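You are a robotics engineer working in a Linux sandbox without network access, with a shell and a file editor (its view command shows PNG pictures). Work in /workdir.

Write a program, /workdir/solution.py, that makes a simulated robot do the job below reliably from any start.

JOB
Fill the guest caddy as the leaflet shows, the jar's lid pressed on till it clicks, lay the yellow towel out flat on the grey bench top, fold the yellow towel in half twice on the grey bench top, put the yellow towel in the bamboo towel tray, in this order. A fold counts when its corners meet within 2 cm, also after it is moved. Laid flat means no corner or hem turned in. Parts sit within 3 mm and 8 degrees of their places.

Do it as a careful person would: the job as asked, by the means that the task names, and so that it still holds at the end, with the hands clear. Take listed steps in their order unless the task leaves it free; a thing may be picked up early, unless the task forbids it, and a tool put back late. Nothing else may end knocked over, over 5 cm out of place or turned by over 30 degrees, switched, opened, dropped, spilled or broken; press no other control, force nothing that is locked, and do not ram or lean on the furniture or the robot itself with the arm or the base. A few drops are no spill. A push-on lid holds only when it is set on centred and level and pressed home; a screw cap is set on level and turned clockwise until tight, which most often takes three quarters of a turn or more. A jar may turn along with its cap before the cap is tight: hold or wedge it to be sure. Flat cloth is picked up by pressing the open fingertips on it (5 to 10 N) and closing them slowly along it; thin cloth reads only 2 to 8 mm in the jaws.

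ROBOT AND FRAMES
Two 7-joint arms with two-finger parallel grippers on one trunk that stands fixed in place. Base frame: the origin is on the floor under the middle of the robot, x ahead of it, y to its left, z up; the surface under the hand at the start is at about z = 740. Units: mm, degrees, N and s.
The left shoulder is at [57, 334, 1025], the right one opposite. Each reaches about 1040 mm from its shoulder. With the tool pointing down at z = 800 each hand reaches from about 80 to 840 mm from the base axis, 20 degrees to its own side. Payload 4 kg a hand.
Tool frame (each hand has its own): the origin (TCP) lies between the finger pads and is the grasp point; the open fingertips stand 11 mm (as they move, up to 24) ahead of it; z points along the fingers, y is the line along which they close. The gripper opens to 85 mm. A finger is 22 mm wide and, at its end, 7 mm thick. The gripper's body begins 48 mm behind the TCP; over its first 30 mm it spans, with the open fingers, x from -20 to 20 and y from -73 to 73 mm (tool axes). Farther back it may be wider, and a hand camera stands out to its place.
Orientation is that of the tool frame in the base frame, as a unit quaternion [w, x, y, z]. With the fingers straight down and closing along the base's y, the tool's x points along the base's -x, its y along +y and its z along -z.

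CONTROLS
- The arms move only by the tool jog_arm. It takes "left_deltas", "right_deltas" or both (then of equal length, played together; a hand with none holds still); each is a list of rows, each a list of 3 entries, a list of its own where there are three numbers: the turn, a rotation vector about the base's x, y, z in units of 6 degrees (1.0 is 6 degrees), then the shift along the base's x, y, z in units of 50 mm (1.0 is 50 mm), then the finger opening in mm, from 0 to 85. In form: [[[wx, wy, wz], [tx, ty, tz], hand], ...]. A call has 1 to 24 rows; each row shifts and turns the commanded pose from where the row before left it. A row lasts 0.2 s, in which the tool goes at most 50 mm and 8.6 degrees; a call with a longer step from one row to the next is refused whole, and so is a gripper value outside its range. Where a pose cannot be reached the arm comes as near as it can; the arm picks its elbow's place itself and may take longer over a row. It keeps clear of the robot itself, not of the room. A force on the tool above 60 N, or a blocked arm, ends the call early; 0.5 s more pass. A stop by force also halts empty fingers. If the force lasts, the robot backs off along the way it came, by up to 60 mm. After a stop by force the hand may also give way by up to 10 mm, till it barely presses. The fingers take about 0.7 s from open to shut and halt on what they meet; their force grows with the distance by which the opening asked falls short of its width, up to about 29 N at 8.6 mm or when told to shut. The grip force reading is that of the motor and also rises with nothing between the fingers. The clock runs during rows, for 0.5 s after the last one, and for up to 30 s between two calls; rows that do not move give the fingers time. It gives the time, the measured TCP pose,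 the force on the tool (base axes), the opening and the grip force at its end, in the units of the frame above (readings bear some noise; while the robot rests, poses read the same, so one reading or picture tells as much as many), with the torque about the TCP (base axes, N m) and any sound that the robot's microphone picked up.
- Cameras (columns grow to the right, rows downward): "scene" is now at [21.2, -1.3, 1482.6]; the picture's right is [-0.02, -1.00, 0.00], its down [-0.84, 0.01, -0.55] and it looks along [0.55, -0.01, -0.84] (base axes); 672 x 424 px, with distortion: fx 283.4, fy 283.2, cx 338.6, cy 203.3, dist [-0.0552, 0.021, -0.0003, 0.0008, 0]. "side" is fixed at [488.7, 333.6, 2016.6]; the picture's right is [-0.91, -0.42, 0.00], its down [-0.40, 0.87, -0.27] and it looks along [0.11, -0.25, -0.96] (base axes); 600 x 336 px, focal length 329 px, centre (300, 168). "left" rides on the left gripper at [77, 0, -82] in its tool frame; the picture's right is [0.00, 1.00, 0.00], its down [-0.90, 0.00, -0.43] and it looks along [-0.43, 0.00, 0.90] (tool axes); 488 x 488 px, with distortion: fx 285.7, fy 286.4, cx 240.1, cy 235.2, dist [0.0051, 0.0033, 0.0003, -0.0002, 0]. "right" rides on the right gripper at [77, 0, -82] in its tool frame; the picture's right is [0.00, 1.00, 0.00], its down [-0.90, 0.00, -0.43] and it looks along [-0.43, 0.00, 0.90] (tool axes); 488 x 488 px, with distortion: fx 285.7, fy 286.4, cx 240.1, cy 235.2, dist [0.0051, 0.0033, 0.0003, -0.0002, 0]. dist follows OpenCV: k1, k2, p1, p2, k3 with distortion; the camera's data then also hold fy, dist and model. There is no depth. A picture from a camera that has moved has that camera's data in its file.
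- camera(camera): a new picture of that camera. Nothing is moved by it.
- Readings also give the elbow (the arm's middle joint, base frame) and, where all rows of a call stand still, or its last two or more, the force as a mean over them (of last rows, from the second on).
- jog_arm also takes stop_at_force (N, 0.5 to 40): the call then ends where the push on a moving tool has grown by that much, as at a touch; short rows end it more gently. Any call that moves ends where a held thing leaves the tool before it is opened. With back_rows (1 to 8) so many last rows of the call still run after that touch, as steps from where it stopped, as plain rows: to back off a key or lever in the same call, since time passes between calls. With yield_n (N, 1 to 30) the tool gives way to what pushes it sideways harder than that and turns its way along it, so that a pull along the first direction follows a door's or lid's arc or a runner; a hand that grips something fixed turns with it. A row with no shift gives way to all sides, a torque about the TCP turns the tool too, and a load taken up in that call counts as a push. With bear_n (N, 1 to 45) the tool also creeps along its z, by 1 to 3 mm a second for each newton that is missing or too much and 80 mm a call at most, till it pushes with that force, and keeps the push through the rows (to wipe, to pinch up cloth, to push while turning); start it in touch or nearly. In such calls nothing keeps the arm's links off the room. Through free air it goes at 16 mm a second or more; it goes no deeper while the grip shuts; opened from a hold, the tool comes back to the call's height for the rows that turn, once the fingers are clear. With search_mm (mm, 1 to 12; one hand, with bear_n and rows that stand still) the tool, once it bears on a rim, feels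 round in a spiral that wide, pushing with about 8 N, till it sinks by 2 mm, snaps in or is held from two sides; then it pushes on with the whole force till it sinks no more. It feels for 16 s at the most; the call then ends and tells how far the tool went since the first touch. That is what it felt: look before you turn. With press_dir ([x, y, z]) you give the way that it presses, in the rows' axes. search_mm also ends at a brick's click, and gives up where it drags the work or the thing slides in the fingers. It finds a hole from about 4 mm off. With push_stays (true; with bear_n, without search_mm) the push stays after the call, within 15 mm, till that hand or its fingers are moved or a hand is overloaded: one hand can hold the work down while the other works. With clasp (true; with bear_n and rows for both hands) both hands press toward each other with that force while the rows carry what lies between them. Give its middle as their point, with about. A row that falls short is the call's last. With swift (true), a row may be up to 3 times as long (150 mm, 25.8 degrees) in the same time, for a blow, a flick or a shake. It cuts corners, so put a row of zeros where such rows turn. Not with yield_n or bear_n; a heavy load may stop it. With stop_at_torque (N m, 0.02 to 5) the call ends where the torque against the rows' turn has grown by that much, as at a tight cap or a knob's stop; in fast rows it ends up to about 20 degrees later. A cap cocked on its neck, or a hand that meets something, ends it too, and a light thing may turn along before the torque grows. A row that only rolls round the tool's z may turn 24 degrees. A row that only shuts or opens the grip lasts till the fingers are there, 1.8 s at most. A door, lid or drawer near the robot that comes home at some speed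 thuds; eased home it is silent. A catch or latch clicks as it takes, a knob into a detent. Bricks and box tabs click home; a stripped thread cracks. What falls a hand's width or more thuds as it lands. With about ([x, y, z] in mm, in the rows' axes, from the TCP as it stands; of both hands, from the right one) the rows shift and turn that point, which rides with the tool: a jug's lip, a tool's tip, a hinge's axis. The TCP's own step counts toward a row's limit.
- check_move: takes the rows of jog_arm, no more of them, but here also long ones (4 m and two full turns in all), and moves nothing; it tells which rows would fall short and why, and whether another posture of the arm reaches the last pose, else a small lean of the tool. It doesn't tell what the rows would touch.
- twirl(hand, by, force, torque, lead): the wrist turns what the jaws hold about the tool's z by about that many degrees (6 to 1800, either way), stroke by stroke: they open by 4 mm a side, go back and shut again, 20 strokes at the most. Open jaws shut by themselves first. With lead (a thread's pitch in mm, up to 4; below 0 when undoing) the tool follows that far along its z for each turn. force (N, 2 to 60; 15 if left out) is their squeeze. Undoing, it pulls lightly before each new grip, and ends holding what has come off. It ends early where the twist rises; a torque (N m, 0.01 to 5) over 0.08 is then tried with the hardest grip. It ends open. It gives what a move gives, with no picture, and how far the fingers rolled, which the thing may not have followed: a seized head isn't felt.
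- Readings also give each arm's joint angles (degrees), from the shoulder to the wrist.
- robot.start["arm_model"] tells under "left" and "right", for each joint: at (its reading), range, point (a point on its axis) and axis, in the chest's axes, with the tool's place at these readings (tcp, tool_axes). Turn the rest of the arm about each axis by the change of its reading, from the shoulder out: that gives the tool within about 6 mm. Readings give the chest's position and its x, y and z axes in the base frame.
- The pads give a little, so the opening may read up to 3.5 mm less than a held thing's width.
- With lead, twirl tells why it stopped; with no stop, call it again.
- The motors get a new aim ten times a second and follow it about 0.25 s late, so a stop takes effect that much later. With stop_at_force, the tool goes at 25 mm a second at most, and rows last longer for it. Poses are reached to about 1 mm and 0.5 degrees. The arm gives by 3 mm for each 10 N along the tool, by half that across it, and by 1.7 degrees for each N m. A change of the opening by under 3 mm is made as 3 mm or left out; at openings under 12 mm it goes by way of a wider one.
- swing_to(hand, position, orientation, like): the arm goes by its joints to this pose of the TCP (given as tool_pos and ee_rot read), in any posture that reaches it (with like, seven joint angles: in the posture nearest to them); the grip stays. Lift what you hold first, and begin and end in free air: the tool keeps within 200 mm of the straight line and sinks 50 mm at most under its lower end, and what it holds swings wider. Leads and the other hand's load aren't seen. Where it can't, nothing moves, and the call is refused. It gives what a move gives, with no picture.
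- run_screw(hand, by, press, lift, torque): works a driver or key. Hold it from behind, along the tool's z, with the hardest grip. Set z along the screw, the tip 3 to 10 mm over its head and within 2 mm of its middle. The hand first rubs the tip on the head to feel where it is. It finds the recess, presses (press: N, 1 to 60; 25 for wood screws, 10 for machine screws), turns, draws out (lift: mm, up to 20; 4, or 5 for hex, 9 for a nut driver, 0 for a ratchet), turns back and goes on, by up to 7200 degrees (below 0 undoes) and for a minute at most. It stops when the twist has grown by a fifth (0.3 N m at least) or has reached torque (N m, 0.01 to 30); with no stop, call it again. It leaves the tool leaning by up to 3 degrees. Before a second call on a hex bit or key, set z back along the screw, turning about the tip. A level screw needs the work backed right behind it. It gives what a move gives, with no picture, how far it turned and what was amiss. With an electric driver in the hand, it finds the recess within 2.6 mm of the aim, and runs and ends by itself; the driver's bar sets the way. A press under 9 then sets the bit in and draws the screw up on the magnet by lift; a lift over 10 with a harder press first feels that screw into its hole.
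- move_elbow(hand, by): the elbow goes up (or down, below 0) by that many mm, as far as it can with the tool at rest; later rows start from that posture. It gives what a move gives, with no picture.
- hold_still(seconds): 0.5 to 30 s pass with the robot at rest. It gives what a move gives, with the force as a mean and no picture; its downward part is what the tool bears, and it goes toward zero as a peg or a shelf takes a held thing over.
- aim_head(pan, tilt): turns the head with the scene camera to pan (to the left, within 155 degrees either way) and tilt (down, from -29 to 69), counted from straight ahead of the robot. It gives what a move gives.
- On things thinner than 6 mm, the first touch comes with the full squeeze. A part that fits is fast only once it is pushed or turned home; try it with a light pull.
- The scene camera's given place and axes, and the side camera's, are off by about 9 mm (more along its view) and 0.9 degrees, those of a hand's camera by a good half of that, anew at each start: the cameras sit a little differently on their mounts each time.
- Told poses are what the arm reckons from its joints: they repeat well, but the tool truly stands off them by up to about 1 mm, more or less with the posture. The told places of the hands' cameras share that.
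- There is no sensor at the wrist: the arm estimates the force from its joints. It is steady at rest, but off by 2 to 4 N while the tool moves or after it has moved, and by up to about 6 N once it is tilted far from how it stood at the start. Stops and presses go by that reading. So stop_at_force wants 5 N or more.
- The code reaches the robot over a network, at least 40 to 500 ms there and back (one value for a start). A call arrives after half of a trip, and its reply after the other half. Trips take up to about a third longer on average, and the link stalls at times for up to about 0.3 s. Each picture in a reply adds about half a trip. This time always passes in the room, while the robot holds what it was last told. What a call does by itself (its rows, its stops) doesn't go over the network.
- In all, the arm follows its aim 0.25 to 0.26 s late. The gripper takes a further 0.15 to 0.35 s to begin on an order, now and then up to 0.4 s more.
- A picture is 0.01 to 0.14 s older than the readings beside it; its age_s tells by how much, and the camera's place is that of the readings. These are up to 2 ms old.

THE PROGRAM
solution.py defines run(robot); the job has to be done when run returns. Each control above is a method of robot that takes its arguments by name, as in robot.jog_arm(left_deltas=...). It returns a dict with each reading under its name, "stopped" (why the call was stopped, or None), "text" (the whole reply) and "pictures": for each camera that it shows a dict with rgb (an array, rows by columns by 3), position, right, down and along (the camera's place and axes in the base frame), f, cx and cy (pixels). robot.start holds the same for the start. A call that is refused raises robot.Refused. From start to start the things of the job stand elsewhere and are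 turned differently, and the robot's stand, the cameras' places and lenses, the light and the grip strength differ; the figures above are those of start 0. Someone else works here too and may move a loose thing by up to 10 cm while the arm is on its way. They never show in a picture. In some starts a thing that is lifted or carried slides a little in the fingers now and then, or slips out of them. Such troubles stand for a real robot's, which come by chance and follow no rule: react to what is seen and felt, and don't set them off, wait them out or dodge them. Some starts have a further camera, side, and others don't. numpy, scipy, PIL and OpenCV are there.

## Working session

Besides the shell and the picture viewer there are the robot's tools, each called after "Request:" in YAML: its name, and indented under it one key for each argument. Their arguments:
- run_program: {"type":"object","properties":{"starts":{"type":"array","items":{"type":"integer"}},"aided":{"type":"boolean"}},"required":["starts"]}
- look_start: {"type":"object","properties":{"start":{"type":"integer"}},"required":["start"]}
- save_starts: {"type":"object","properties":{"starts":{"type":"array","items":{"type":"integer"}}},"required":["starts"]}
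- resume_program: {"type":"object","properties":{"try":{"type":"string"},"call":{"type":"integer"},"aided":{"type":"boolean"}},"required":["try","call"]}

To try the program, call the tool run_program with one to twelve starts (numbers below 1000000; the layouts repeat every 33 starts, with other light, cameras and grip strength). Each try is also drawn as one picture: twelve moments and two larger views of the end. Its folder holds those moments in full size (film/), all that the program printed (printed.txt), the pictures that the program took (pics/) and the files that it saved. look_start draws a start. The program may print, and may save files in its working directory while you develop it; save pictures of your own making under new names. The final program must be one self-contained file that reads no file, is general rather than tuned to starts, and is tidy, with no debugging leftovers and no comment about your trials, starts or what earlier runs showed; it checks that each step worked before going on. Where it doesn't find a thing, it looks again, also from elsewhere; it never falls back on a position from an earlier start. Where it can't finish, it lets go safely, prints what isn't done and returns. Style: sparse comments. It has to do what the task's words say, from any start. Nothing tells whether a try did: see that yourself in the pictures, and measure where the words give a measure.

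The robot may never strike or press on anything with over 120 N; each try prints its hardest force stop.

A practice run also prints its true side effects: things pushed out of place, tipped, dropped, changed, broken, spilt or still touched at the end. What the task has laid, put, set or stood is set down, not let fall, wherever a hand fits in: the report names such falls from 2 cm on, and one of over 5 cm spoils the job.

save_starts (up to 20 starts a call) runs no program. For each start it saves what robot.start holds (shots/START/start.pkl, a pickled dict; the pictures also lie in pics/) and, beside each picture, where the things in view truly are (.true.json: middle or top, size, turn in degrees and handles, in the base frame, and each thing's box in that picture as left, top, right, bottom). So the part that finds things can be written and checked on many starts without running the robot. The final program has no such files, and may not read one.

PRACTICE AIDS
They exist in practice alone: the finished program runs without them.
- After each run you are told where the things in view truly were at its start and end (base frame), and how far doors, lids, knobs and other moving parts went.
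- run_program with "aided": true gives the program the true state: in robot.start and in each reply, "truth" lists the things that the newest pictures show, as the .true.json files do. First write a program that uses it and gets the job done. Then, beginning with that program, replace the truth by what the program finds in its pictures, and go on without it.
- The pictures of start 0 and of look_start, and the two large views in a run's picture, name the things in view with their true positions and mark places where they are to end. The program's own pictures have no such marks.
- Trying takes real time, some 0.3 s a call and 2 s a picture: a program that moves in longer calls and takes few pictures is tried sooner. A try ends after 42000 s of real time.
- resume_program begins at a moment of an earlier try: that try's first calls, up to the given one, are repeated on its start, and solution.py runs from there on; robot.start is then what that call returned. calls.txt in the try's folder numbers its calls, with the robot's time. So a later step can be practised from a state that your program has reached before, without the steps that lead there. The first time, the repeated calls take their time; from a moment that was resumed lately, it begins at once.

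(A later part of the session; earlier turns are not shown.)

```bash
cd /workdir; cat dev/p20_vision.py | head -90; cat dev/t21.py
```

```text
# ---------------------------------------------------------------- pictures

def block(x, y, z):
    return np.array(list(itertools.product(x, y, z)), float)


def gripper_blocks(opening, knuckle_width=20):
    """Corners of convex parts that enclose the gripper, in the tool frame."""
    half, tip = opening / 2, tip_ahead(opening)
    parts = [block((-21, 21), (-45, 45), (-80, -46)), block((-38, 38), (-45, 45), (-150, -80))]
    for s in (-1, 1):
        knuckle = block((-knuckle_width, knuckle_width), (s * half, s * (half + 27)), (tip - 52, tip - 40))
        parts.append(np.vstack([block((-11, 11), (s * half, s * (half + 8)), (tip,)),
                                block((-11, 11), (s * half, s * (half + 14)), (tip - 40,))]))
        parts.append(np.vstack([knuckle, block((-20, 20), (s * 10, s * (62 + half / 4)), (-80,))]))
    return parts


class View:
    """A picture and the geometry of its camera."""

    def __init__(self, picture, hand=None):
        self.rgb = picture["rgb"].astype(np.float32)
        self.told = Pose(vec(picture["position"]),
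                         orthonormal(np.array([picture["right"], picture["down"], picture["along"]]).T))
        self.focal = vec(picture["f"], picture.get("fy", picture["f"]))
        self.centre = vec(picture["cx"], picture["cy"])
        self.dist = vec(picture.get("dist", np.zeros(5)))
        self.hand = hand
        self.free = np.ones(self.rgb.shape[:2], np.uint8)
        if hand:
            self.tool = hand.pose
            for part in gripper_blocks(hand.opening):
                self.hide(self.tool.apply(part), 14)

    def camera(self, mount=None):
        if self.hand is None:
            return self.told
        mount = self.hand.mount if mount is None else mount
        return self.told @ Pose(mount[:3], turn(mount[3:], 1))

    def project(self, points, mount=None):
        eye = self.camera(mount)
        local = (np.asarray(points, float) - eye.p) @ eye.R
        x, y = np.moveaxis(np.clip(local[..., :2] / np.maximum(local[..., 2:], 5), -2.5, 2.5), -1, 0)
        k1, k2, p1, p2, _ = self.dist
        r = x * x + y * y
        gain = 1 + k1 * r + k2 * r * r
        bent = [x * gain + 2 * p1 * x * y + p2 * (r + 2 * x * x), y * gain + p1 * (r + 2 * y * y) + 2 * p2 * x * y]
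        return np.stack(bent, -1) * self.focal + self.centre

    def locate(self, pixels, z):
        """Where the rays through the pixels meet a level plane."""
        eye = self.camera()
        flat = cv2.undistortPoints((np.reshape(pixels, (-1, 1, 2)) - self.centre) / self.focal, np.eye(3), self.dist)
        rays = np.c_[flat[:, 0], np.ones(len(flat))] @ eye.R.T
        return eye.p + rays * ((z - eye.p[2]) / np.minimum(rays[:, 2:], -1e-3))

    def hide(self, points, margin=2):
        hull = cv2.convexHull(self.project(points).round().astype(np.int32))
        cv2.fillPoly(self.free, [hull], 0)
        cv2.polylines(self.free, [hull], True, 0, margin)

    def read(self, image, pixels, how=cv2.INTER_LINEAR):
        pixels = np.asarray(pixels, np.float32)
        if not pixels.size:
            return np.zeros(pixels.shape[:-1] + image.shape[2:])
        return cv2.remap(image, pixels.reshape(len(pixels), -1, 2), None, how).reshape(pixels.shape[:-1] + image.shape[2:])

    def shows(self, pixels):
        inside = ((pixels > 3) & (pixels < np.array(self.free.shape[::-1]) - 4)).all(-1)
        return inside & (self.read(self.free, pixels, cv2.INTER_NEAREST) > 0)

    def grey(self, bench):
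        """The colour in which this picture shows the bench top."""
        grid = Grid(bench.front + 30, bench.front + 580, bench.right + 30, bench.left - 30, 10)
        pixels = self.project(grid.points(bench.z))
        colours = self.read(self.rgb, pixels)[self.shows(pixels)]
        dull = colours[(np.ptp(colours, axis=1) < 0.25 * colours.max(1)) & (colours.max(1) > 50)]
        return np.median(dull if len(dull) > 20 else self.rgb.reshape(-1, 3), axis=0) + 1

    def chroma(self):
        """Hue and saturation as a point in the plane, with the bench's grey at its origin."""
        hue, saturation, _ = cv2.split(cv2.cvtColor(cv2.blur(self.rgb, (3, 3)) / self.hand.grey, cv2.COLOR_RGB2HSV))
        return np.dstack(cv2.polarToCart(saturation, hue, angleInDegrees=True))

import json,glob,re,sys,os,numpy as np,cv2
sys.path.insert(0,'/workdir/dev'); from pick import pic
ns={}; exec(open('/workdir/solution.py').read(),ns); globals().update({k:v for k,v in ns.items() if k!='print'})
def load(f):
    j=json.load(open(f[:-3]+'json')); j['rgb']=cv2.imread(f)[...,::-1]; return View(j)
if __name__=='__main__':
  for d in sorted(glob.glob('/workdir/runs/04[79]_start*')+glob.glob('/workdir/runs/054_start*')):
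    L=open(d+'/log.txt').read().split('\n'); i=next((i for i,l in enumerate(L) if '> quad' in l),None)
    if i is None: continue
    cam=next(l for l in L[i::-1] if 'camera' in l); T=np.array(eval(re.search(r"'(\[\[.*?\]\])'",cam)[1]))[:,:2]
    t=[t for f in glob.glob(f"/workdir/shots/{int(d.split(chr(116))[-1])%33}/pics/*.true.json") for t in json.load(open(f))["things"] if t["name"]=="grey bench top"][0]["top"]; bench=Bench(t[0]-390,t[1]+570,740.)
    v=load(pic(d,cam.split()[0][1:])[0]); tray=standing(*bench.at(420,-440))
    o=see_towel([v],bench,743,[tray.apply(BAMBOO.points)])
    M=cv2.moments(o.rim.astype(np.float32)); mid=np.array([M['m10'],M['m01']])/M['m00']
    cs=sorted(o.corners,key=lambda c:-(norm(c.p-mid)-max(0,abs(c.angle-85)-15)*2))
    print(d[-12:],*['%s %d a%d'%('T%d'%np.linalg.norm(T-c.p,axis=1).argmin() if np.linalg.norm(T-c.p,axis=1).min()<22 else 'f',norm(c.p-mid),c.angle) for c in cs[:3]],sep='|')
```

```bash
cd /workdir/dev; wc -l p*.py; cat p10_core.py
```

```text
   508 p10_core.py
   144 p20_vision.py
    21 p25_bench.py
   261 p30_parts.py
   428 p35_caddy.py
   131 p40_outline.py
   191 p50_cloth.py
   375 p55_towel.py
     8 p90_main.py
    17 pick.py
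     6 prof.py
  2090 total
"""Fills the guest caddy, then lays out, folds and puts away the yellow towel.

Lengths are in mm and angles in degrees, in the base frame unless a name says otherwise.
"""
import contextlib
import copy
import functools
import itertools
from collections import namedtuple

import cv2
import numpy as np
from scipy.ndimage import gaussian_filter1d, maximum_filter1d, minimum_filter1d
from scipy.optimize import least_squares
from scipy.spatial.transform import Rotation

X, Y, Z = np.eye(3)
DOWN = np.diag([-1.0, 1.0, -1.0])
BENCH_WIDTH, BENCH_DEPTH, WALL_GAP, FRONT_LIP = 1140.0, 780.0, 17.0, 11.0
CAMERA_AT = np.array([77.0, 0.0, -82.0])
CAMERA_TILT = 25.5
JOINT_STEP = 10.0
PRESS = {"press_dir": [0, 0, -1]}
TOOL_BALLS = np.array([[0, 0, -260, 48], [0, 0, -210, 46], [0, 0, -165, 46], [0, 0, -120, 42], [0, 30, -70, 36],
                       [0, -30, -70, 36], [0, 22, -20, 22], [0, -22, -20, 22], [0, 14, 10, 15], [0, -14, 10, 15],
                       [82, 0, -93, 32], [52, 24, -180, 28], [52, -24, -180, 28]], float)


class Trouble(Exception):
    """A step did not work out."""


def persist(step, tries, mend=lambda: None):
    """Repeats a step till it works, mending things after each failure."""
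    for left in reversed(range(tries)):
        try:
            return step()
        except Trouble as trouble:
            report("Trouble", trouble)
            mend()
            if not left:
                raise


# ---------------------------------------------------------------- geometry

def vec(*parts):
    return np.hstack(parts).astype(float)


def norm(v):
    return float(np.linalg.norm(v))


def unit(v):
    return np.asarray(v, float) / max(norm(v), 1e-9)


def turn(axis, degrees):
    return cv2.Rodrigues(np.asarray(axis, float) * np.radians(degrees))[0]


def rotvec(R):
    return Rotation.from_matrix(R).as_rotvec(degrees=True)


def heading(v):
    return float(np.degrees(np.arctan2(v[1], v[0])))


def toward(degrees):
    return turn(Z, degrees) @ X


def wrap(degrees, period=360.0):
    return (degrees + period / 2) % period - period / 2


def orthonormal(M):
    u, _, v = np.linalg.svd(M)
    return u @ v


def facing(yaw, pitch=0.0):
    """Tool axes with the camera behind a hand that faces yaw; pitch swings the fingers forward."""
    return turn(Z, yaw) @ turn(Y, -pitch) @ DOWN


def tip_ahead(opening):
    return float(np.interp(opening, [0, 20, 40, 60, 85], [24, 24, 22.5, 19, 11]))


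class Pose(namedtuple("Pose", "p R")):
    def __matmul__(self, other):
        return Pose(self.p + self.R @ other.p, self.R @ other.R)

    def inverse(self):
        return Pose(-self.R.T @ self.p, self.R.T)

    def apply(self, points):
        return np.asarray(points, float) @ self.R.T + self.p

    def shifted(self, by):
        return Pose(self.p + by, self.R)

    def at_height(self, z):
        return Pose(vec(self.p[:2], z), self.R)

    def blend(self, other, t):
        return Pose(self.p + t * (other.p - self.p), turn(rotvec(other.R @ self.R.T), t) @ self.R)

    def steps_to(self, other, step, angle):
        return max(norm(other.p - self.p) / step, norm(rotvec(other.R @ self.R.T)) / angle)

    @property
    def yaw(self):
        return heading(self.R[:, 0])


def standing(x, y, z, yaw=0.0):
    return Pose(vec(x, y, z), turn(Z, yaw))


# ---------------------------------------------------------------- arms

class Chain:
    """Kinematics of one arm."""

    def __init__(self, model, chest):
        self.limits = np.array(model["range"], float)
        self.at = np.array(model["at"], float)
        self.points = np.array(model["point"], float) + chest
        self.axes = np.array([unit(a) for a in model["axis"]])
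        self.tool = Pose(vec(model["tcp"]) + chest, orthonormal(np.array(model["tool_axes"]).T))
        self.upright, points, axes = self.forward(np.zeros(7))
        self.signs = np.sign(axes.sum(1))
        self.shoulder = vec(points[0, :2], points[1, 2])
        self.lengths = np.diff(vec(points[1::2, 2], self.upright.p[2]))

    def forward(self, q):
        R, t, points, axes = np.eye(3), np.zeros(3), [], []
        for point, axis, angle in zip(self.points, self.axes, q - self.at):
            points.append(R @ point + t)
            axes.append(R @ axis)
            R = R @ turn(axis, angle)
            t = points[-1] - R @ point
        return Pose(t, R) @ self.tool, np.array(points), np.array(axes)

    def settle(self, q, goal, rounds):
        """Least joint motion onto a pose, as the arm's own controller makes it."""
        for _ in range(rounds):
            pose, points, axes = self.forward(q)
            error = np.concatenate([goal.p - pose.p, 300 * cv2.Rodrigues(goal.R @ pose.R.T)[0].ravel()])
            if norm(error) < 1:
                break
            J = np.vstack([np.cross(axes, pose.p - points).T, 300 * axes.T])
            q = q + np.degrees(J.T @ np.linalg.solve(J @ J.T + 50 * np.eye(6), error))
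        return q, norm(error)

    def follow(self, q, poses):
        """Joint angles along straight moves through the poses, or None if out of reach."""
        track, here = [q], self.forward(q)[0]
        for goal in poses:
            count = int(here.steps_to(goal, 40, 10)) + 1
            for i in range(count):
                q, error = self.settle(q, here.blend(goal, (i + 1) / count), 5)
                if error > 3:
                    return None
                track.append(q)
            here = goal
        return track

    def stations(self, q, poses):
        """Joint angles at each of the poses in turn."""
        return [q := self.follow(q, [pose])[-1] for pose in poses]

    def postures(self, goal):
        """Joint angles that reach a pose, for several places of the elbow."""
        upper, fore, hand = self.lengths
        wrist = goal.p - hand * goal.R[:, 2] - self.shoulder
        span = norm(wrist)
        if not 240 < span < upper + fore - 0.5:
            return
        along = wrist / span
        up = unit(Z - along * along[2])
        foot = (upper ** 2 - fore ** 2 + span ** 2) / (2 * span)
        for swivel in range(-75, 76, 15):
            elbow = along * foot + turn(along, swivel) @ up * np.sqrt(upper ** 2 - foot ** 2)
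            u, f = unit(elbow), unit(wrist - elbow)
            bend = np.degrees(np.arccos(np.clip(u @ f, -1, 1)))
            x = unit(f - u * (u @ f))
            shoulder = np.column_stack([x, np.cross(u, x), u])
            rest = (shoulder @ turn(Y, bend)).T @ goal.R @ self.upright.R.T
            for a, b in itertools.product(self.twists(shoulder), self.twists(rest)):
                q = wrap(vec(a, bend, b) * self.signs)
                if self.margin(q) > 0 and abs(q[0]) < 120 and abs(q[2]) < 130:
                    q, error = self.settle(q, goal, 8)
                    if error < 3:
                        yield q

    @staticmethod
    def twists(R):
        a = vec(heading(R[:2, 2]), np.degrees(np.arccos(np.clip(R[2, 2], -1, 1))), heading((-R[2, 0], R[2, 1])))
        return a, a * [1, -1, 1] + [180, 0, 180]

    def margin(self, q):
        return min((q - self.limits[:, 0]).min(), (self.limits[:, 1] - q).min())

    def body(self, q):
        """Balls (x, y, z, radius) that stand for the arm and its gripper."""
        pose, points, _ = self.forward(q)
        links = np.vstack([np.linspace(self.shoulder, points[3], 7)[:-1], np.linspace(points[3], points[5], 6)])
        return np.vstack([np.c_[links, np.full(12, 48.0)], np.c_[pose.apply(TOOL_BALLS[:, :3]), TOOL_BALLS[:, 3]]])


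def apart(a, b):
    return float((np.linalg.norm(a[:, None, :3] - b[:, :3], axis=2) - a[:, 3:] - b[:, 3]).min())


class Hand:
    """One arm and its gripper."""

    def __init__(self, rig, name):
        self.rig, self.name = rig, name
        self.side = 1 if name == "left" else -1
        self.chain = Chain(rig.state["arm_model"][name], vec(rig.state["chest position"]))
        self.grip = 85.0 if self.opening > 80 else 0.0
        self.mount, self.grey = np.zeros(6), None

    def reading(self, key):
        return self.rig.state[f"{self.name}_{key}"]

    @property
    def pose(self):
        w, x, y, z = self.reading("ee_rot")
        return Pose(vec(self.reading("tool_pos")), Rotation.from_quat([x, y, z, w]).as_matrix())

    @property
    def joints(self):
        return vec(self.reading("joint angles"))

    @property
    def opening(self):
        return self.reading("opening")

    @property
    def force(self):
        return vec(self.reading("contact_force"))

    def awkwardness(self, q):
        bench = self.rig.bench
        pose, points, _ = self.chain.forward(q)
        elbow, wrist = points[3], points[5]
        gap = min(*bench.room([elbow, wrist, *pose.apply([[0, 0, -150], CAMERA_AT])]) - [50, 46, 42, 25],
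                  min(elbow[2], wrist[2]) - bench.z - 100)
        balls = pose.apply(TOOL_BALLS[:, :3])
        near = min([(shape.distance(at, balls) - TOOL_BALLS[:, 3]).min() for shape, at in self.rig.obstacles], default=np.inf)
        return (max(0, 40 - gap) ** 2 / 120 + max(0, 18 - near) ** 2 / 25
                + max(0, 14 - self.chain.margin(q)) ** 2 / 12 + max(0, 10 - abs(q[1])) / 10
                + max(0, 210 - norm(elbow[:2])) / 10 + max(0, 130 - self.side * elbow[1]) / 40)

    def strain(self, track):
        """How awkward a run of postures is, not counting a way out of the first; from 10 on it is not safe."""
        if track is None:
            return np.inf
        costs = [self.awkwardness(q) for q in track]
        while len(costs) > 1 and costs[1] < costs[0] + 0.05:
            del costs[0]
        jump = np.abs(np.diff(track, axis=0)).max() if len(track) > 1 else 0
        return max(costs) + max(0, jump - 22) / 3

    def eased(self, pose, axis=None):
        """The pose, leant about the fingertips just enough to be well within reach."""
        upper, fore, hand = self.chain.lengths
        tips = pose.apply([0, 0, 24])
        axis = unit(np.cross(tips - self.chain.shoulder, Z)) if axis is None else axis
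        for lean in sorted(range(-60, 80, 2), key=abs):
            R = turn(axis, lean) @ pose.R
            wrist = tips - (hand + 24) * R[:, 2] - self.chain.shoulder
            span = norm(wrist)
            if 290 < span < 708:
                inner = np.degrees(np.arccos((span ** 2 + fore ** 2 - upper ** 2) / (2 * span * fore)))
                forearm = turn(unit(np.cross(Z, wrist)), inner) @ unit(wrist)
                if forearm @ R[:, 2] > np.cos(np.radians(103)):
                    return Pose(tips - 24 * R[:, 2], R)
        return pose

    def clear(self, track):
        """Whether a run of postures keeps away from the other arm as it stands."""
        other = self.rig.other(self)
        there = other.chain.body(other.joints)
        gaps = [apart(self.chain.body(q), there) for q in track]
        return min(gaps) > min(12, gaps[0] - 2)

    def ways(self, poses, limit=10.0):
        """Strain and first joint angles of the ways through the poses, best first."""
        found = []
        for q in self.chain.postures(poses[0]):
            if (q[5] > -25 or self.joints[5] < 0) and self.awkwardness(q) < limit:
                strain = max(self.awkwardness(q), self.strain(self.chain.follow(q, poses[1:])))
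                if strain < limit:
                    found.append((strain, q))
        return sorted(found, key=lambda way: way[0] + norm(way[1] - self.joints) / 400)

    def can_swing(self, a, b):
        track = [a + (b - a) * t for t in np.linspace(0, 1, int(np.abs(b - a).max() / 10) + 2)]
        places = np.array([self.chain.forward(q)[0].p for q in track])
        line = np.linspace(places[0], places[-1], len(places))
        return (self.strain(track) < 10 and self.clear(track) and (places - line)[:, 2].min() > -20
                and np.linalg.norm(places - line, axis=1).max() < 70)

    def swing(self, goal, q):
        x, y, z, w = Rotation.from_matrix(goal.R).as_quat()
        self.rig.call("swing_to", hand=self.name, position=goal.p.tolist(), orientation=[w, x, y, z], like=q.tolist())
        if self.rig.stopped:
            raise Trouble(self.rig.stopped)

    def swing_route(self, a, b, depth=3):
        """Postures that keep a swing from a to b near the straight line."""
        if self.can_swing(a, b):
            return [b]
        if depth == 0:
            return None
        middle = (a + b) / 2
        place = (self.chain.forward(a)[0].p + self.chain.forward(b)[0].p) / 2
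        middle, error = self.chain.settle(middle, Pose(place, self.chain.forward(middle)[0].R), 12)
        if error > 3:
            return None
        first, second = self.swing_route(a, middle, depth - 1), self.swing_route(middle, b, depth - 1)
        return first and second and first + second

    def route(self, goal, then=(), heed=True):
        """Strain, arrival posture and swings (none for a straight move) of the best way to a pose."""
        # A turn of half a circle could go either way round, so it is left to a swing.
        track = self.chain.follow(self.joints, [goal]) if norm(rotvec(goal.R @ self.pose.R.T)) < 174 else None
        best = np.inf, None, []
        if track is not None and (not heed or self.clear(track)):
            best = max(self.strain(track), self.strain(self.chain.follow(track[-1], then))), track[-1], []
        for strain, q in self.ways([goal, *then], min(10, best[0] - 1.5)) if best[0] > 2 else ():
            swings = self.swing_route(self.joints, q) if heed else [q]
            if swings:
                return strain + 1.5, q, swings
        return best

    def travel(self, goal, then=(), grip=None):
        """Goes through free air to a pose, in a posture that also suits the poses after it."""
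        strain, _, swings = self.route(goal, then)
        if strain >= 10:
            raise Trouble(f"the {self.name} hand has no safe way to {goal.p.round()}")
        for q in swings:
            self.swing(goal if q is swings[-1] else self.chain.forward(q)[0], q)
        if not swings:
            self.move(goal, grip=grip)
        elif grip is not None:
            self.set_grip(grip)

    def move(self, *poses, grip=None, **options):
        if grip is not None:
            self.grip = float(grip)
        self.rig.move({self: poses}, **options)

    def shift(self, by, **options):
        self.move(self.pose.shifted(by), **options)

    def home_in(self, goal, within=0.45, tries=5):
        for _ in range(tries):
            if norm((self.pose.p - goal.p)[:2]) < within and self.pose.steps_to(goal, 1.5, 0.5) < 1:
                return
            self.move(goal)

        if opening != self.grip:
            self.grip = float(opening)
            self.stay(1)

    def stay(self, rows, **options):
        self.rig.play({self: [(self.pose, self.grip)] * rows}, **options)

    def park(self):
        self.travel(self.eased(Pose(self.rig.bench.at(170, self.side * 360, 280), facing(self.side * 80))))

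    def look(self):
        view = View(self.rig.picture(self.name), self)
        if self.grey is None:
            self.grey = view.grey(self.rig.bench)
        return view

    def look_at(self, target, yaw, pitch, distance):
        """Takes a picture with a point in the middle of the part that the fingers leave free."""
        for aside, more in itertools.product((0, -25, 25, -50, 50), (0, 12, -12, 24)):
            R = facing(yaw + aside, pitch + more)
            pose = Pose(target - R @ (CAMERA_AT + distance * turn(Y, -10) @ Z), R)
            if self.route(pose)[0] < 5:
                self.travel(pose, grip=85)
                return self.look()
        raise Trouble(f"the {self.name} hand cannot look at {target.round()}")


class Rig:
    """The robot, with its newest readings."""

    def __init__(self, robot):
        self.robot = robot
        self.state = dict(robot.start)
        self.stopped, self.sounds = None, []
        self.hands = self.left, self.right = Hand(self, "left"), Hand(self, "right")
        self.views = [View(picture) for name, picture in self.state["pictures"].items() if name not in ("left", "right")]
        self.bench, self.obstacles = find_bench(self.views), []

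    def leave_walls(self):
        for hand in self.hands:
            if self.bench.room(hand.pose.p) < 120:
                hand.shift(hand.side * Y * (self.bench.room(hand.pose.p) - 120))

    def resurvey(self, views):
        self.views += views
        self.bench = find_bench(self.views, self.bench)
        report("bench", vars(self.bench))

    def call(self, control, **arguments):
        try:
            reply = getattr(self.robot, control)(**arguments)
        except self.robot.Refused as refusal:
            raise Trouble(f"{control} was refused: {refusal}") from refusal
        self.state.update(reply)
        self.stopped = reply.get("stopped")
        if reply.get("heard"):
            self.sounds.append(str(reply["heard"]))
        return reply

    def picture(self, camera):
        return self.call("camera", camera=camera)["pictures"][camera]

    def wait(self, seconds):
        self.call("hold_still", seconds=seconds)

    def other(self, hand):
        return self.left if hand is self.right else self.right

    def play(self, tracks, **options):
        """Plays a list of (pose, opening) for each hand, one entry to a row."""
        rows = {}
        for hand, track in tracks.items():
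            before = [hand.pose] + [pose for pose, _ in track]
            rows[f"{hand.name}_deltas"] = [
                [(rotvec(b.R @ a.R.T) / 6).tolist(), ((b.p - a.p) / 50).tolist(), float(np.clip(opening, 0, 85))]
                for a, (b, opening) in zip(before, track)]
            hand.grip = float(track[-1][1])
        for first in range(0, len(track), 24):
            self.call("jog_arm", **{key: value[first:first + 24] for key, value in rows.items()}, **options)
            if self.stopped:
                break

    def move(self, paths, step=40.0, angle=8.0, may_stop=False, roughly=False, **options):
        """Moves the hands together, in straight lines through equally many poses."""
        paths = {hand: [hand.pose, *path] for hand, path in paths.items()}
        legs = [max(path[i].steps_to(path[i + 1], step, angle) for path in paths.values())
                for i in range(len(next(iter(paths.values()))) - 1)]
        marks = np.cumsum([0, *np.maximum(legs, 1e-6)])

        def pose_at(hand, time):
            t = np.interp(time, marks, np.arange(len(marks)))
            i = min(int(t), len(legs) - 1)
            return paths[hand][i].blend(paths[hand][i + 1], t - i)

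        # Rows that ask for fast joints make the arm throw its elbow outward, so they are shortened.
        times = np.linspace(0, marks[-1], int(np.ceil(marks[-1])) + 1)
        effort = np.ones(len(times) - 1)
        for hand in paths:
            track = [hand.joints]
            for time in times[1:]:
                track.append(hand.chain.settle(track[-1], pose_at(hand, time), 5)[0])
            effort = np.maximum(effort, np.abs(np.diff(track, axis=0)).max(1) / JOINT_STEP)
        spent = np.cumsum([0, *np.minimum(effort, 4)])
        times = np.interp(np.linspace(0, spent[-1], int(np.ceil(spent[-1] - 1e-6)) + 1)[1:], spent, times)
        self.play({hand: [(pose_at(hand, time), hand.grip) for time in times] for hand in paths}, **options)
        if self.stopped and not may_stop and "stop_at_force" not in options:
            raise Trouble(self.stopped)
        short = {hand: path[-1:] for hand, path in paths.items() if hand.pose.steps_to(path[-1], 15, 6) > 1}
        if short and not (self.stopped or roughly or "bear_n" in options):
            self.move(short, step, angle, may_stop, True, **options)
            for hand, (goal,) in short.items():
                if not self.stopped and hand.pose.steps_to(goal, 15, 6) > 1:
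                    raise Trouble(f"the {hand.name} hand fell short of {goal.p.round()}")


class Bench:
    """The bench top, which has walls at its sides and back."""

    def __init__(self, front, left, z):
        self.front, self.left, self.z = front, left, z

    @property
    def right(self):
        return self.left - BENCH_WIDTH

    @property
    def middle(self):
        return self.left - BENCH_WIDTH / 2

    def at(self, x, y, height=0.0):
        return vec(self.front + x, self.middle + y, self.z + height)

    def room(self, points):
        """How far points are from the walls, and from whatever leans on the back one."""
        x, y, z = np.transpose(points)
        back = self.front + np.minimum(BENCH_DEPTH, 585 + 0.7 * (z - self.z))
        return np.minimum(BENCH_WIDTH / 2 - abs(y - self.middle), back - x)
```

```bash
cd /workdir/dev; cat p55_towel.py
```

```text
# ---------------------------------------------------------------- the towel

HEM_RANGE = 35.0, 140.0
SKEW, FOLD_TILT, BERTH_YAW = 34.0, 48.0, -36.0
HALVED_DEPTH = 198.0


class TowelWork(Fingers):
    def __init__(self, rig, caddy):
        super().__init__(rig)
        self.caddy, (self.left, self.right) = caddy, rig.hands
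        self.tray = self.lane = self.tip = None
        rig.obstacles = [(FULL_CADDY, caddy)]

    @property
    def bench(self):
        return self.rig.bench

    def at(self, x, y):
        """A point so far in from the bench's front edge and to the left of the free lane's middle."""
        return vec(self.bench.front + x, self.lane + y)

    # ---- looking

    def find_tray(self):
        places = [self.bench.at(*place) for place in ((420, -420), (300, -380), (400, -250))]
        for place in ([self.tray.p] if self.tray else []) + places:
            view = self.right.look_at(place, -40, 0, 400)
            sighting = search(BAMBOO, [view], standing(0, 0, self.bench.z))
            report("tray", BAMBOO, sighting)
            if sighting.good and sighting.seen > 0.8:
                self.tray = standing(*sighting.pose.p, wrap(sighting.pose.yaw, 180))
                return view
        raise Trouble("the towel tray was not found")

    def prepare(self):
        """Finds the tray and picks the lane between it and the caddy."""
        self.left.park()
        view = self.find_tray()
        low, high = self.tray.apply(BAMBOO.points)[:, 1].max(), self.caddy.apply(CADDY.points)[:, 1].min()
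        self.lane = min((low + high) / 2, low + TOWEL_SHORT / 2 + 60)
        self.rig.resurvey([view, self.glance(self.right, self.at(280, 15), -90, 470)])

    def glance(self, hand, centre, yaw, height):
        eye = vec(centre, self.bench.z + height)
        poses = [hand.eased(Pose(eye + back * unit(self.at(250, 0) - centre) @ np.eye(2, 3) - 15 * toward(yaw), facing(yaw + aside, -8)))
                 for back in (0, 70, 140) for aside in (0, 25, -25, 50, -50)]
        hand.travel(next((pose for pose in poses if hand.route(pose)[0] < 6), poses[0]), grip=85)
        view = hand.look()
        view.hide(self.caddy.apply(FULL_CADDY.solids[1]))
        return view

    def survey(self, hand, centre, yaw, height, thickness=3.0, whole=True, hidden=None):
        """The towel's outline; more pictures are taken where it is missing or runs out of sight."""
        views, elsewhere = [], [self.at(*place) for place in ((380, 100), (200, -200), (150, 200))]
        while True:
            views.append(self.glance(hand, centre, yaw, height))
            if hidden is not None:
                views[-1].hide(hidden, 6)
            outline = see_towel(views, self.bench, self.bench.z + thickness, [self.tray.apply(BAMBOO.points), self.caddy.apply(FULL_CADDY.points)])
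            note(views[-1], outline)
            if outline is None:
                if not elsewhere:
                    raise Trouble("the towel was not found")
                centre, height = elsewhere.pop(0), 400
            elif whole and outline.blind.any() and len(views) < 3:
                centre = (outline.rim[outline.blind].mean(0) * 2 + outline.middle) / 3
            else:
                return outline

    def measure(self, centre, yaw, height, thickness):
        """The outline of a folded towel that lies clear of the tray."""
        return self.survey(self.right, centre, yaw, height, thickness, whole=False, hidden=self.tray.apply(BAMBOO.points))

    # ---- laying it flat

    def abreast(self, stations, span, inward, y=0.0):
        """A path for two corners side by side; inward is the left one's, and the right one's mirrors it."""
        return lambda hold: [hold.pinch.spot(self.at(x, y + hold.hand.side * (span + more) / 2), height, hold.hand.side * inward)
                             for x, height, more in stations]

    @staticmethod
    def on_corner(corner, creased):
        """The pinches that may take a corner, best first."""
        sides = (-1, 1) if norm(corner.sides[0]) > min(60, norm(corner.sides[1])) else (1, -1)
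        return [Pinch.across(corner)] * creased + [Pinch.on_hem(corner, side) for side in sides]

    def take_corner(self, hand, path, corners):
        try:
            self.pinch(path, *[{hand: pinch} for corner in corners for pinch in self.on_corner(corner, True)], tries=1)
        except Missed:
            self.release(hand)
            self.pinch(path, *[{hand: pinch} for corner in corners for pinch in self.on_corner(corner, False)])

    def trail(self, corners):
        """Lifts the towel by one of the corners and lays it in a line behind the right hand; gives the opposite corner."""
        end = vec(self.bench.front + 100, self.bench.middle - 470)
        lines = [heading(self.bench.at(x, 0)[:2] - end) for x in range(150, 400, 20)]
        line = max(lines, key=lambda line: min(norm(end + 540 * flat(line) - self.caddy.p[:2]), 190) + line / 90)

        def path(hold):
            return [Spot(hold.pinch.p, 150, hold.pinch.along),
                    *[hold.pinch.spot(end + run * flat(line), height, line) for run, height in ((490, 500), (255, 255), (30, 30), (0, 14))]]

        self.take_corner(self.right, path, corners)
        for again in (False, True):
            self.carry(path, slice(again, 2), step=40)
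            if again:
                self.shake(45 * Z)
            self.rig.wait(1)
            self.carry(path, slice(2, None))
            held, seen = self.holds[self.right].place, self.survey(self.left, end + 390 * flat(line), 70, 330, whole=False)
            tip = max(seen.corners, key=lambda c: norm(c.p - held), default=None)
            report("tip", tip and (tip.p, round(tip.angle), round(norm(tip.p - held))))
            if tip and norm(tip.p - held) > 380:
                return tip
            self.tip = tip and tip.p
            self.left.park()
        raise Trouble("the towel was not held by a corner")

    def lay_diagonal(self, tip):
        """With one corner held, takes the opposite one and lays the diagonal so that the other two show."""
        span = np.hypot(TOWEL_SHORT, TOWEL_LONG) - 12
        path = self.abreast([(220, 200, -20), (280, 310, -15), (280, 310, 0), (440, 270, 0), (400, 205, 0), (300, 170, 0),
                             (230, 150, 0), (100, 35, 0), (70, 14, 0)], span, -90, -20)
        self.take_corner(self.left, path, [tip])
        self.carry(path, slice(2))
        self.carry(self.abreast([(280, 310, 45)], span, -90, -20), step=3, stop_at_force=5)
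        report("span", norm(self.holds[self.left].place - self.holds[self.right].place))
        self.carry(path, slice(2, 3))
        self.shake(45 * Z)
        self.carry(path, slice(3, 4))
        self.rig.wait(1)
        self.carry(path, slice(4, None), step=25)

    def lay_flat(self, pinches, away, shaken=False):
        """Hangs the towel by a short hem and lays it down along the lane."""
        stations = ([(200, 200, -25), (80, 420, -15), (30, 400, -4), (65, 335, -4), (420, 60, -4), (495, 14, -4)] if away else
                    [(250, 220, -25), (470, 410, -15), (505, 395, -4), (475, 335, -4), (125, 60, -4), (55, 14, -4)])
        path = self.abreast(stations, TOWEL_SHORT, -135 if away else -45)
        self.pinch(path, pinches)
        self.carry(path, slice(2))
        if shaken:
            self.shake(35 * Z)
        self.carry(path, slice(2, 3))
        self.rig.wait(1)
        self.carry(path, slice(3, None), step=25)
        self.release(*self.rig.hands)

    def open_up(self, outline, attempt):
        """From any heap to a towel that lies roughly flat."""
        def promise(corner):
            if self.tip is not None:
                return -norm(corner.p - self.tip)
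            return norm(corner.p - outline.middle) - 2 * max(0, abs(corner.angle - 85) - 15)

        corners = sorted(outline.corners, key=promise, reverse=True)
        if not corners:
            raise Trouble("the towel shows no corner")
        self.tip = None
        tip = self.trail((corners[attempt % min(2, len(corners)):] + corners)[:3])
        self.tip = None
        self.lay_diagonal(tip)
        self.release(self.right)
        outline = self.survey(self.right, self.at(220, -20), -60, 400, whole=False)
        self.lay_flat({self.right: self.on_peak(outline, self.holds[self.left].place)}, away=True)

    @staticmethod
    def on_peak(outline, held):
        """The pinch for the other end of the short hem that is held, whose tip may be tucked under."""
        peaks = [c for c in outline.corners if 215 < norm(c.p - held) < 310 and abs(c.angle - 90) < 25 and c.p[0] > held[0] + 100]
        report("peaks", [c.p - held for c in peaks])
        if peaks:
            return Pinch.on_hem(max(peaks, key=lambda c: c.p[1]), 1)
        rim = outline.rim[(np.abs(np.linalg.norm(outline.rim - held, axis=1) - 255) < 65) & (outline.rim[:, 0] > held[0] + 100)]
        if not len(rim):
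            raise Trouble("no third corner showed")
        tip = rim[(rim @ flat(15)).argmax()]
        blunt = Corner(tip, heading(held - tip) + 45, 90, None)
        tucked = np.clip(275 - norm(tip - held), 0, 50)
        report("blunt", tip - held)
        return Pinch.on_hem(blunt, 1)._replace(corner=blunt._replace(p=tip + tucked * unit(tip - held)))

    def lay_again(self, hems):
        a, b = max(hems, key=lambda hem: min(norm(hem[0].sides[1]), norm(hem[1].sides[0])))
        away = a.p[1] < b.p[1]
        first, second = (self.right, self.left) if away else (self.left, self.right)
        self.lay_flat({first: Pinch.on_hem(a, 1), second: Pinch.on_hem(b, -1)}, away, shaken=True)

    def smooth(self, quad):
        """Drags the towel by its near or its far corners, whichever have more room; that pulls it straight."""
        near = quad.points[:, 0].mean() > self.bench.front + np.mean(HEM_RANGE) + TOWEL_LONG / 2 - 10
        x = HEM_RANGE[0] + 24 if near else HEM_RANGE[1] + TOWEL_LONG - 24
        strokes = {}
        for hand, i in zip(self.rig.hands, (1, 2) if near else (0, 3)):
            inward = quad.corners[i].inward if quad.corners[i] else quad.yaw + 225 + 90 * i
            strokes[hand] = quad.points[i] + 34 * flat(inward), self.at(x, hand.side * (TOWEL_SHORT / 2 - 21))
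        self.drag(strokes)

    def spread(self):
        """Works on the towel till it lies flat in the lane; gives its corners."""
        smoothed = laid = opened = 0
        for _ in range(14):
            self.left.park()
            outline = self.survey(self.right, self.at(280, 15), -90, 470)
            quad = outline.quad()
            slack = np.array([TOWEL_LONG, TOWEL_SHORT] * 2) - quad.sides
            astray = quad.points.mean(0) - self.at(np.mean(HEM_RANGE) + TOWEL_LONG / 2, 0)
            report("quad", quad.points.round().astype(int).tolist(), [int(bool(c)) for c in quad.corners], round(quad.gap), slack.round(), astray.round(), round(quad.yaw), round(outline.area / TOWEL_LONG / TOWEL_SHORT, 2))
            if (all(quad.corners) and quad.gap < 7 + smoothed and slack.max() < 4 + 1.5 * smoothed and slack.min() > -15
                    and (np.abs(astray) < [75, 30]).all() and abs(quad.yaw) < 8):
                return quad
            try:
                if outline.area > 0.84 * TOWEL_LONG * TOWEL_SHORT and quad.sides[::2].mean() > 330 and smoothed < 1 + 2 * all(quad.corners):
                    smoothed += 1
                    self.smooth(quad)
                elif outline.short_hems() and laid < 2:
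                    smoothed, laid = 0, laid + 1
                    self.lay_again(outline.short_hems())
                else:
                    smoothed, laid, opened = 0, 0, opened + 1
                    self.open_up(outline, (opened - 1) // 2)
            except Trouble as trouble:
                report("Trouble", trouble)
                self.let_go()
        raise Trouble("the towel could not be laid flat")

    def let_go(self):
        """Lowers whatever is held onto the bench and opens the fingers."""
        full = [hold for hand, hold in self.holds.items() if hand.grip == 0 and hand.opening > THINNEST]
        if full:
            middle = np.mean([hold.place for hold in full], axis=0)
            aloft = max(hold.hand.pose.p[2] for hold in full) > self.bench.z + 80
            aside = (np.clip(middle, self.at(150, -50), self.at(250, 50)) - middle) * aloft
            self.rig.move({hold.hand: [hold.pose(Spot(hold.place + aside, 25, heading(hold.along)))] for hold in full},
                          may_stop=True, roughly=True)
        if self.holds:
            self.release(*self.holds)

    # ---- folding

    def first_fold(self, quad, berth):
        """Pinches and path that lift the towel by its middle and lay it down halved, with its hems at the berth.

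        The skew of the pinches sets the upper leaf a little to the left, which the second fold takes back."""
        left, right = quad.points[:2].mean(0), quad.points[2:].mean(0)
        across = unit(left - right)
        yaw, half = heading(across) - 90, norm(left - right) / 2 - 13
        pinches = {hand: Pinch(middle - 15 * hand.side * across, yaw + SKEW, 3, 56, follow=False)
                   for hand, middle in zip(self.rig.hands, (left, right))}
        stations = ((-25, 205, 65, 12), (-25, 175, 65, 12), (35, 160, 65, 5), (75, 140, 65, 0), (115, 85, 50, 0), (177, 14, 35, 0),
                    (197, 22, 35, 0), (217, 60, 35, 0))

        def path(hold):
            side = hold.hand.side * half
            between = (hold.pinch.p - side * across + berth.p[:2]) / 2 + side * flat((yaw + berth.yaw) / 2 + 90)
            return [Spot(hold.pinch.p, 70, yaw), Spot(hold.pinch.p, 205, yaw), Spot(between, 215, (yaw + berth.yaw) / 2, 30),
                    *[Spot(berth.apply([ahead, 0, 0])[:2] + side * flat(berth.yaw + lag + 90), height, berth.yaw + lag, tilt)
                      for ahead, height, tilt, lag in stations]]

        return pinches, path

    def second_fold(self, start, goal):
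        """Pinches and path that carry the near right corner, and the edge behind it, over onto the goal."""
        along = heading(goal - start)
        ahead, behind = flat(along), flat(along - 90)
        insets = {self.left: 15, self.right: HALVED_DEPTH - 30}
        pinches = {hand: Pinch(start + 32 * ahead + inset * behind, along, 6, 78, 5) for hand, inset in insets.items()}
        stations = ((220, 35, 0, 0), (158, 100, 0, 0), (128, 92, 0.8, 0), (82, 45, 1, 3), (70, 20, 1, 3),
                    (44, 74, 1, 3), (19, 87, 1, 3), (38, 170, 0.4, 3))

        def path(hold):
            near = hold.hand is self.left
            return [Spot(goal - short * ahead + (insets[hold.hand] + aside) * behind, height + 8 * (not near), along, tilt * FOLD_TILT * near)
                    for short, height, tilt, aside in stations]

        return pinches, path

    def halve(self, quad):
        berth = standing(*self.bench.at(135, -125), BERTH_YAW)
        pinches, path = self.first_fold(quad, berth)
        self.pinch(path, pinches)
        self.carry(path, slice(4), step=30)
        self.rig.wait(1)
        self.carry(path, slice(4, 9), step=16)
        self.rig.play({hand: [(hand.pose, 24)] for hand in pinches})
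        self.carry(path, slice(9, None), step=15)
        self.withdraw(*pinches)
        self.left.park()
        return self.measure(berth.apply([95, 0, 0])[:2], BERTH_YAW - 90, 330, 7).quad(BERTH_YAW)

    def quarter(self, quad, width):
        """Folds the halved towel, whose leaves are that wide, to the left."""
        end, start = quad.points[1:3]
        goal = start + unit(end - start) * (norm(end - start) + width) / 2
        pinches, path = self.second_fold(start, goal)
        self.pinch(path, pinches)
        self.carry(path, slice(2), step=20)
        self.carry(path, slice(2, 3), step=20)
        self.carry(path, slice(3, 5), step=15)
        # The leading finger stays while the other one draws back, then sweeps the turned-up edge over.
        self.rig.play({hand: [(hand.pose.shifted(-hold.along * (opening / 2 - 6) + Z * max(0, hold.along[2] * (opening - 12))), opening)
                              for opening in (24, 36, 48, 60, 70, 70, 70, 70)] for hand, hold in self.holds.items()})
        ahead = vec(unit(end - start), 0)
        self.rig.move({hand: [hand.eased(hand.pose.shifted(run * ahead + rise * Z)) for run, rise in ((45, 32), (70, 45))]
                       for hand in pinches}, step=8)
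        self.carry(path, slice(7, None))
        self.holds.clear()
        self.left.park()
        return self.measure((goal * 3 + start) / 4 + 95 * flat(quad.yaw), quad.yaw - 50, 230, 12).quad(quad.yaw)

    # ---- putting it away

    def bring_to_tray(self, quad):
        """Slides the folded towel in front of the tray."""
        start, goal = quad.points.mean(0), self.tray.apply([-270, 0, 0])[:2]
        goal[0] = max(goal[0], self.bench.front + 125)
        corner = vec(goal[0], min(start[1], goal[1] + 260))
        self.slide(self.right, start, quad.yaw, [((start + corner) / 2, (quad.yaw + self.tray.yaw) / 2),
                                                 *[(corner + t * (goal - corner), self.tray.yaw) for t in (0, 0.33, 0.67, 1)]], 16)
        return self.measure(goal + (10, 0), -30, 230, 12).quad(self.tray.yaw)

    def put_away(self, quad):
        """Takes the folded towel by its far edge and draws it over the rim into the tray."""
        edge, back = quad.points[::3].mean(0), quad.yaw + 180

        def path(_):
            return [Spot(edge + 50 * flat(back), 48, back),
                    *[Spot(self.tray.apply([x, 0, 0])[:2], height, self.tray.yaw + 180)
                      for x, height in ((-170, 100), (-97, 115), (-42, 112), (3, 78), (42, 48), (60, 30))]]

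        self.pinch(path, {self.right: Pinch(edge + 25 * flat(back), back, 12, 66, 11)})
        self.carry(path, slice(3), step=15)
        self.carry(path, slice(3, None), step=12)
        self.release(self.right)

    def in_tray(self):
        """How far the towel reaches out over the rim of the tray."""
        self.tray = self.sight_tray(self.glance(self.right, self.tray.p[:2], -40, 300))
        outline = self.survey(self.right, self.tray.p[:2], -40, 300, 26)
        local = self.tray.inverse().apply(np.c_[outline.rim, np.full(len(outline.rim), self.bench.z)])[:, :2]
        report("in tray", local.min(0), local.max(0))
        return (np.abs(local) - BAMBOO.size[:2]).max()

    def sight_tray(self, view):
        sighting = fit(BAMBOO, self.tray, [view], [10, 10, 0, 0, 0, 4], (16, 12, 9, 6, 4, 3, 2, 1.5))
        report("tray", BAMBOO, sighting)
        return sighting.pose if sighting.support > 0.5 else self.tray

    def fold(self):
        quad = self.spread()
        score("flat")
        halved = self.halve(quad)
        show("fold1", halved)
        if np.abs(halved.sides - [HALVED_DEPTH, TOWEL_SHORT] * 2).max() > 45:
            raise Trouble("the first fold went wrong")
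        folded = self.quarter(halved, quad.sides[1::2].mean())
        show("fold2", folded)
        if np.abs(folded.sides - [HALVED_DEPTH, TOWEL_SHORT / 2] * 2).max() > 45:
            raise Trouble("the second fold went wrong")
        return folded

    def finish(self):
        persist(self.prepare, 2)
        folded = persist(self.fold, 3, self.let_go)
        self.find_tray()
        quad = self.bring_to_tray(folded)
        show("slid", quad)
        self.put_away(quad)
        beyond = self.in_tray()
        score("tray")
        if beyond > 8:
            raise Trouble("the towel is not all in the tray")
```

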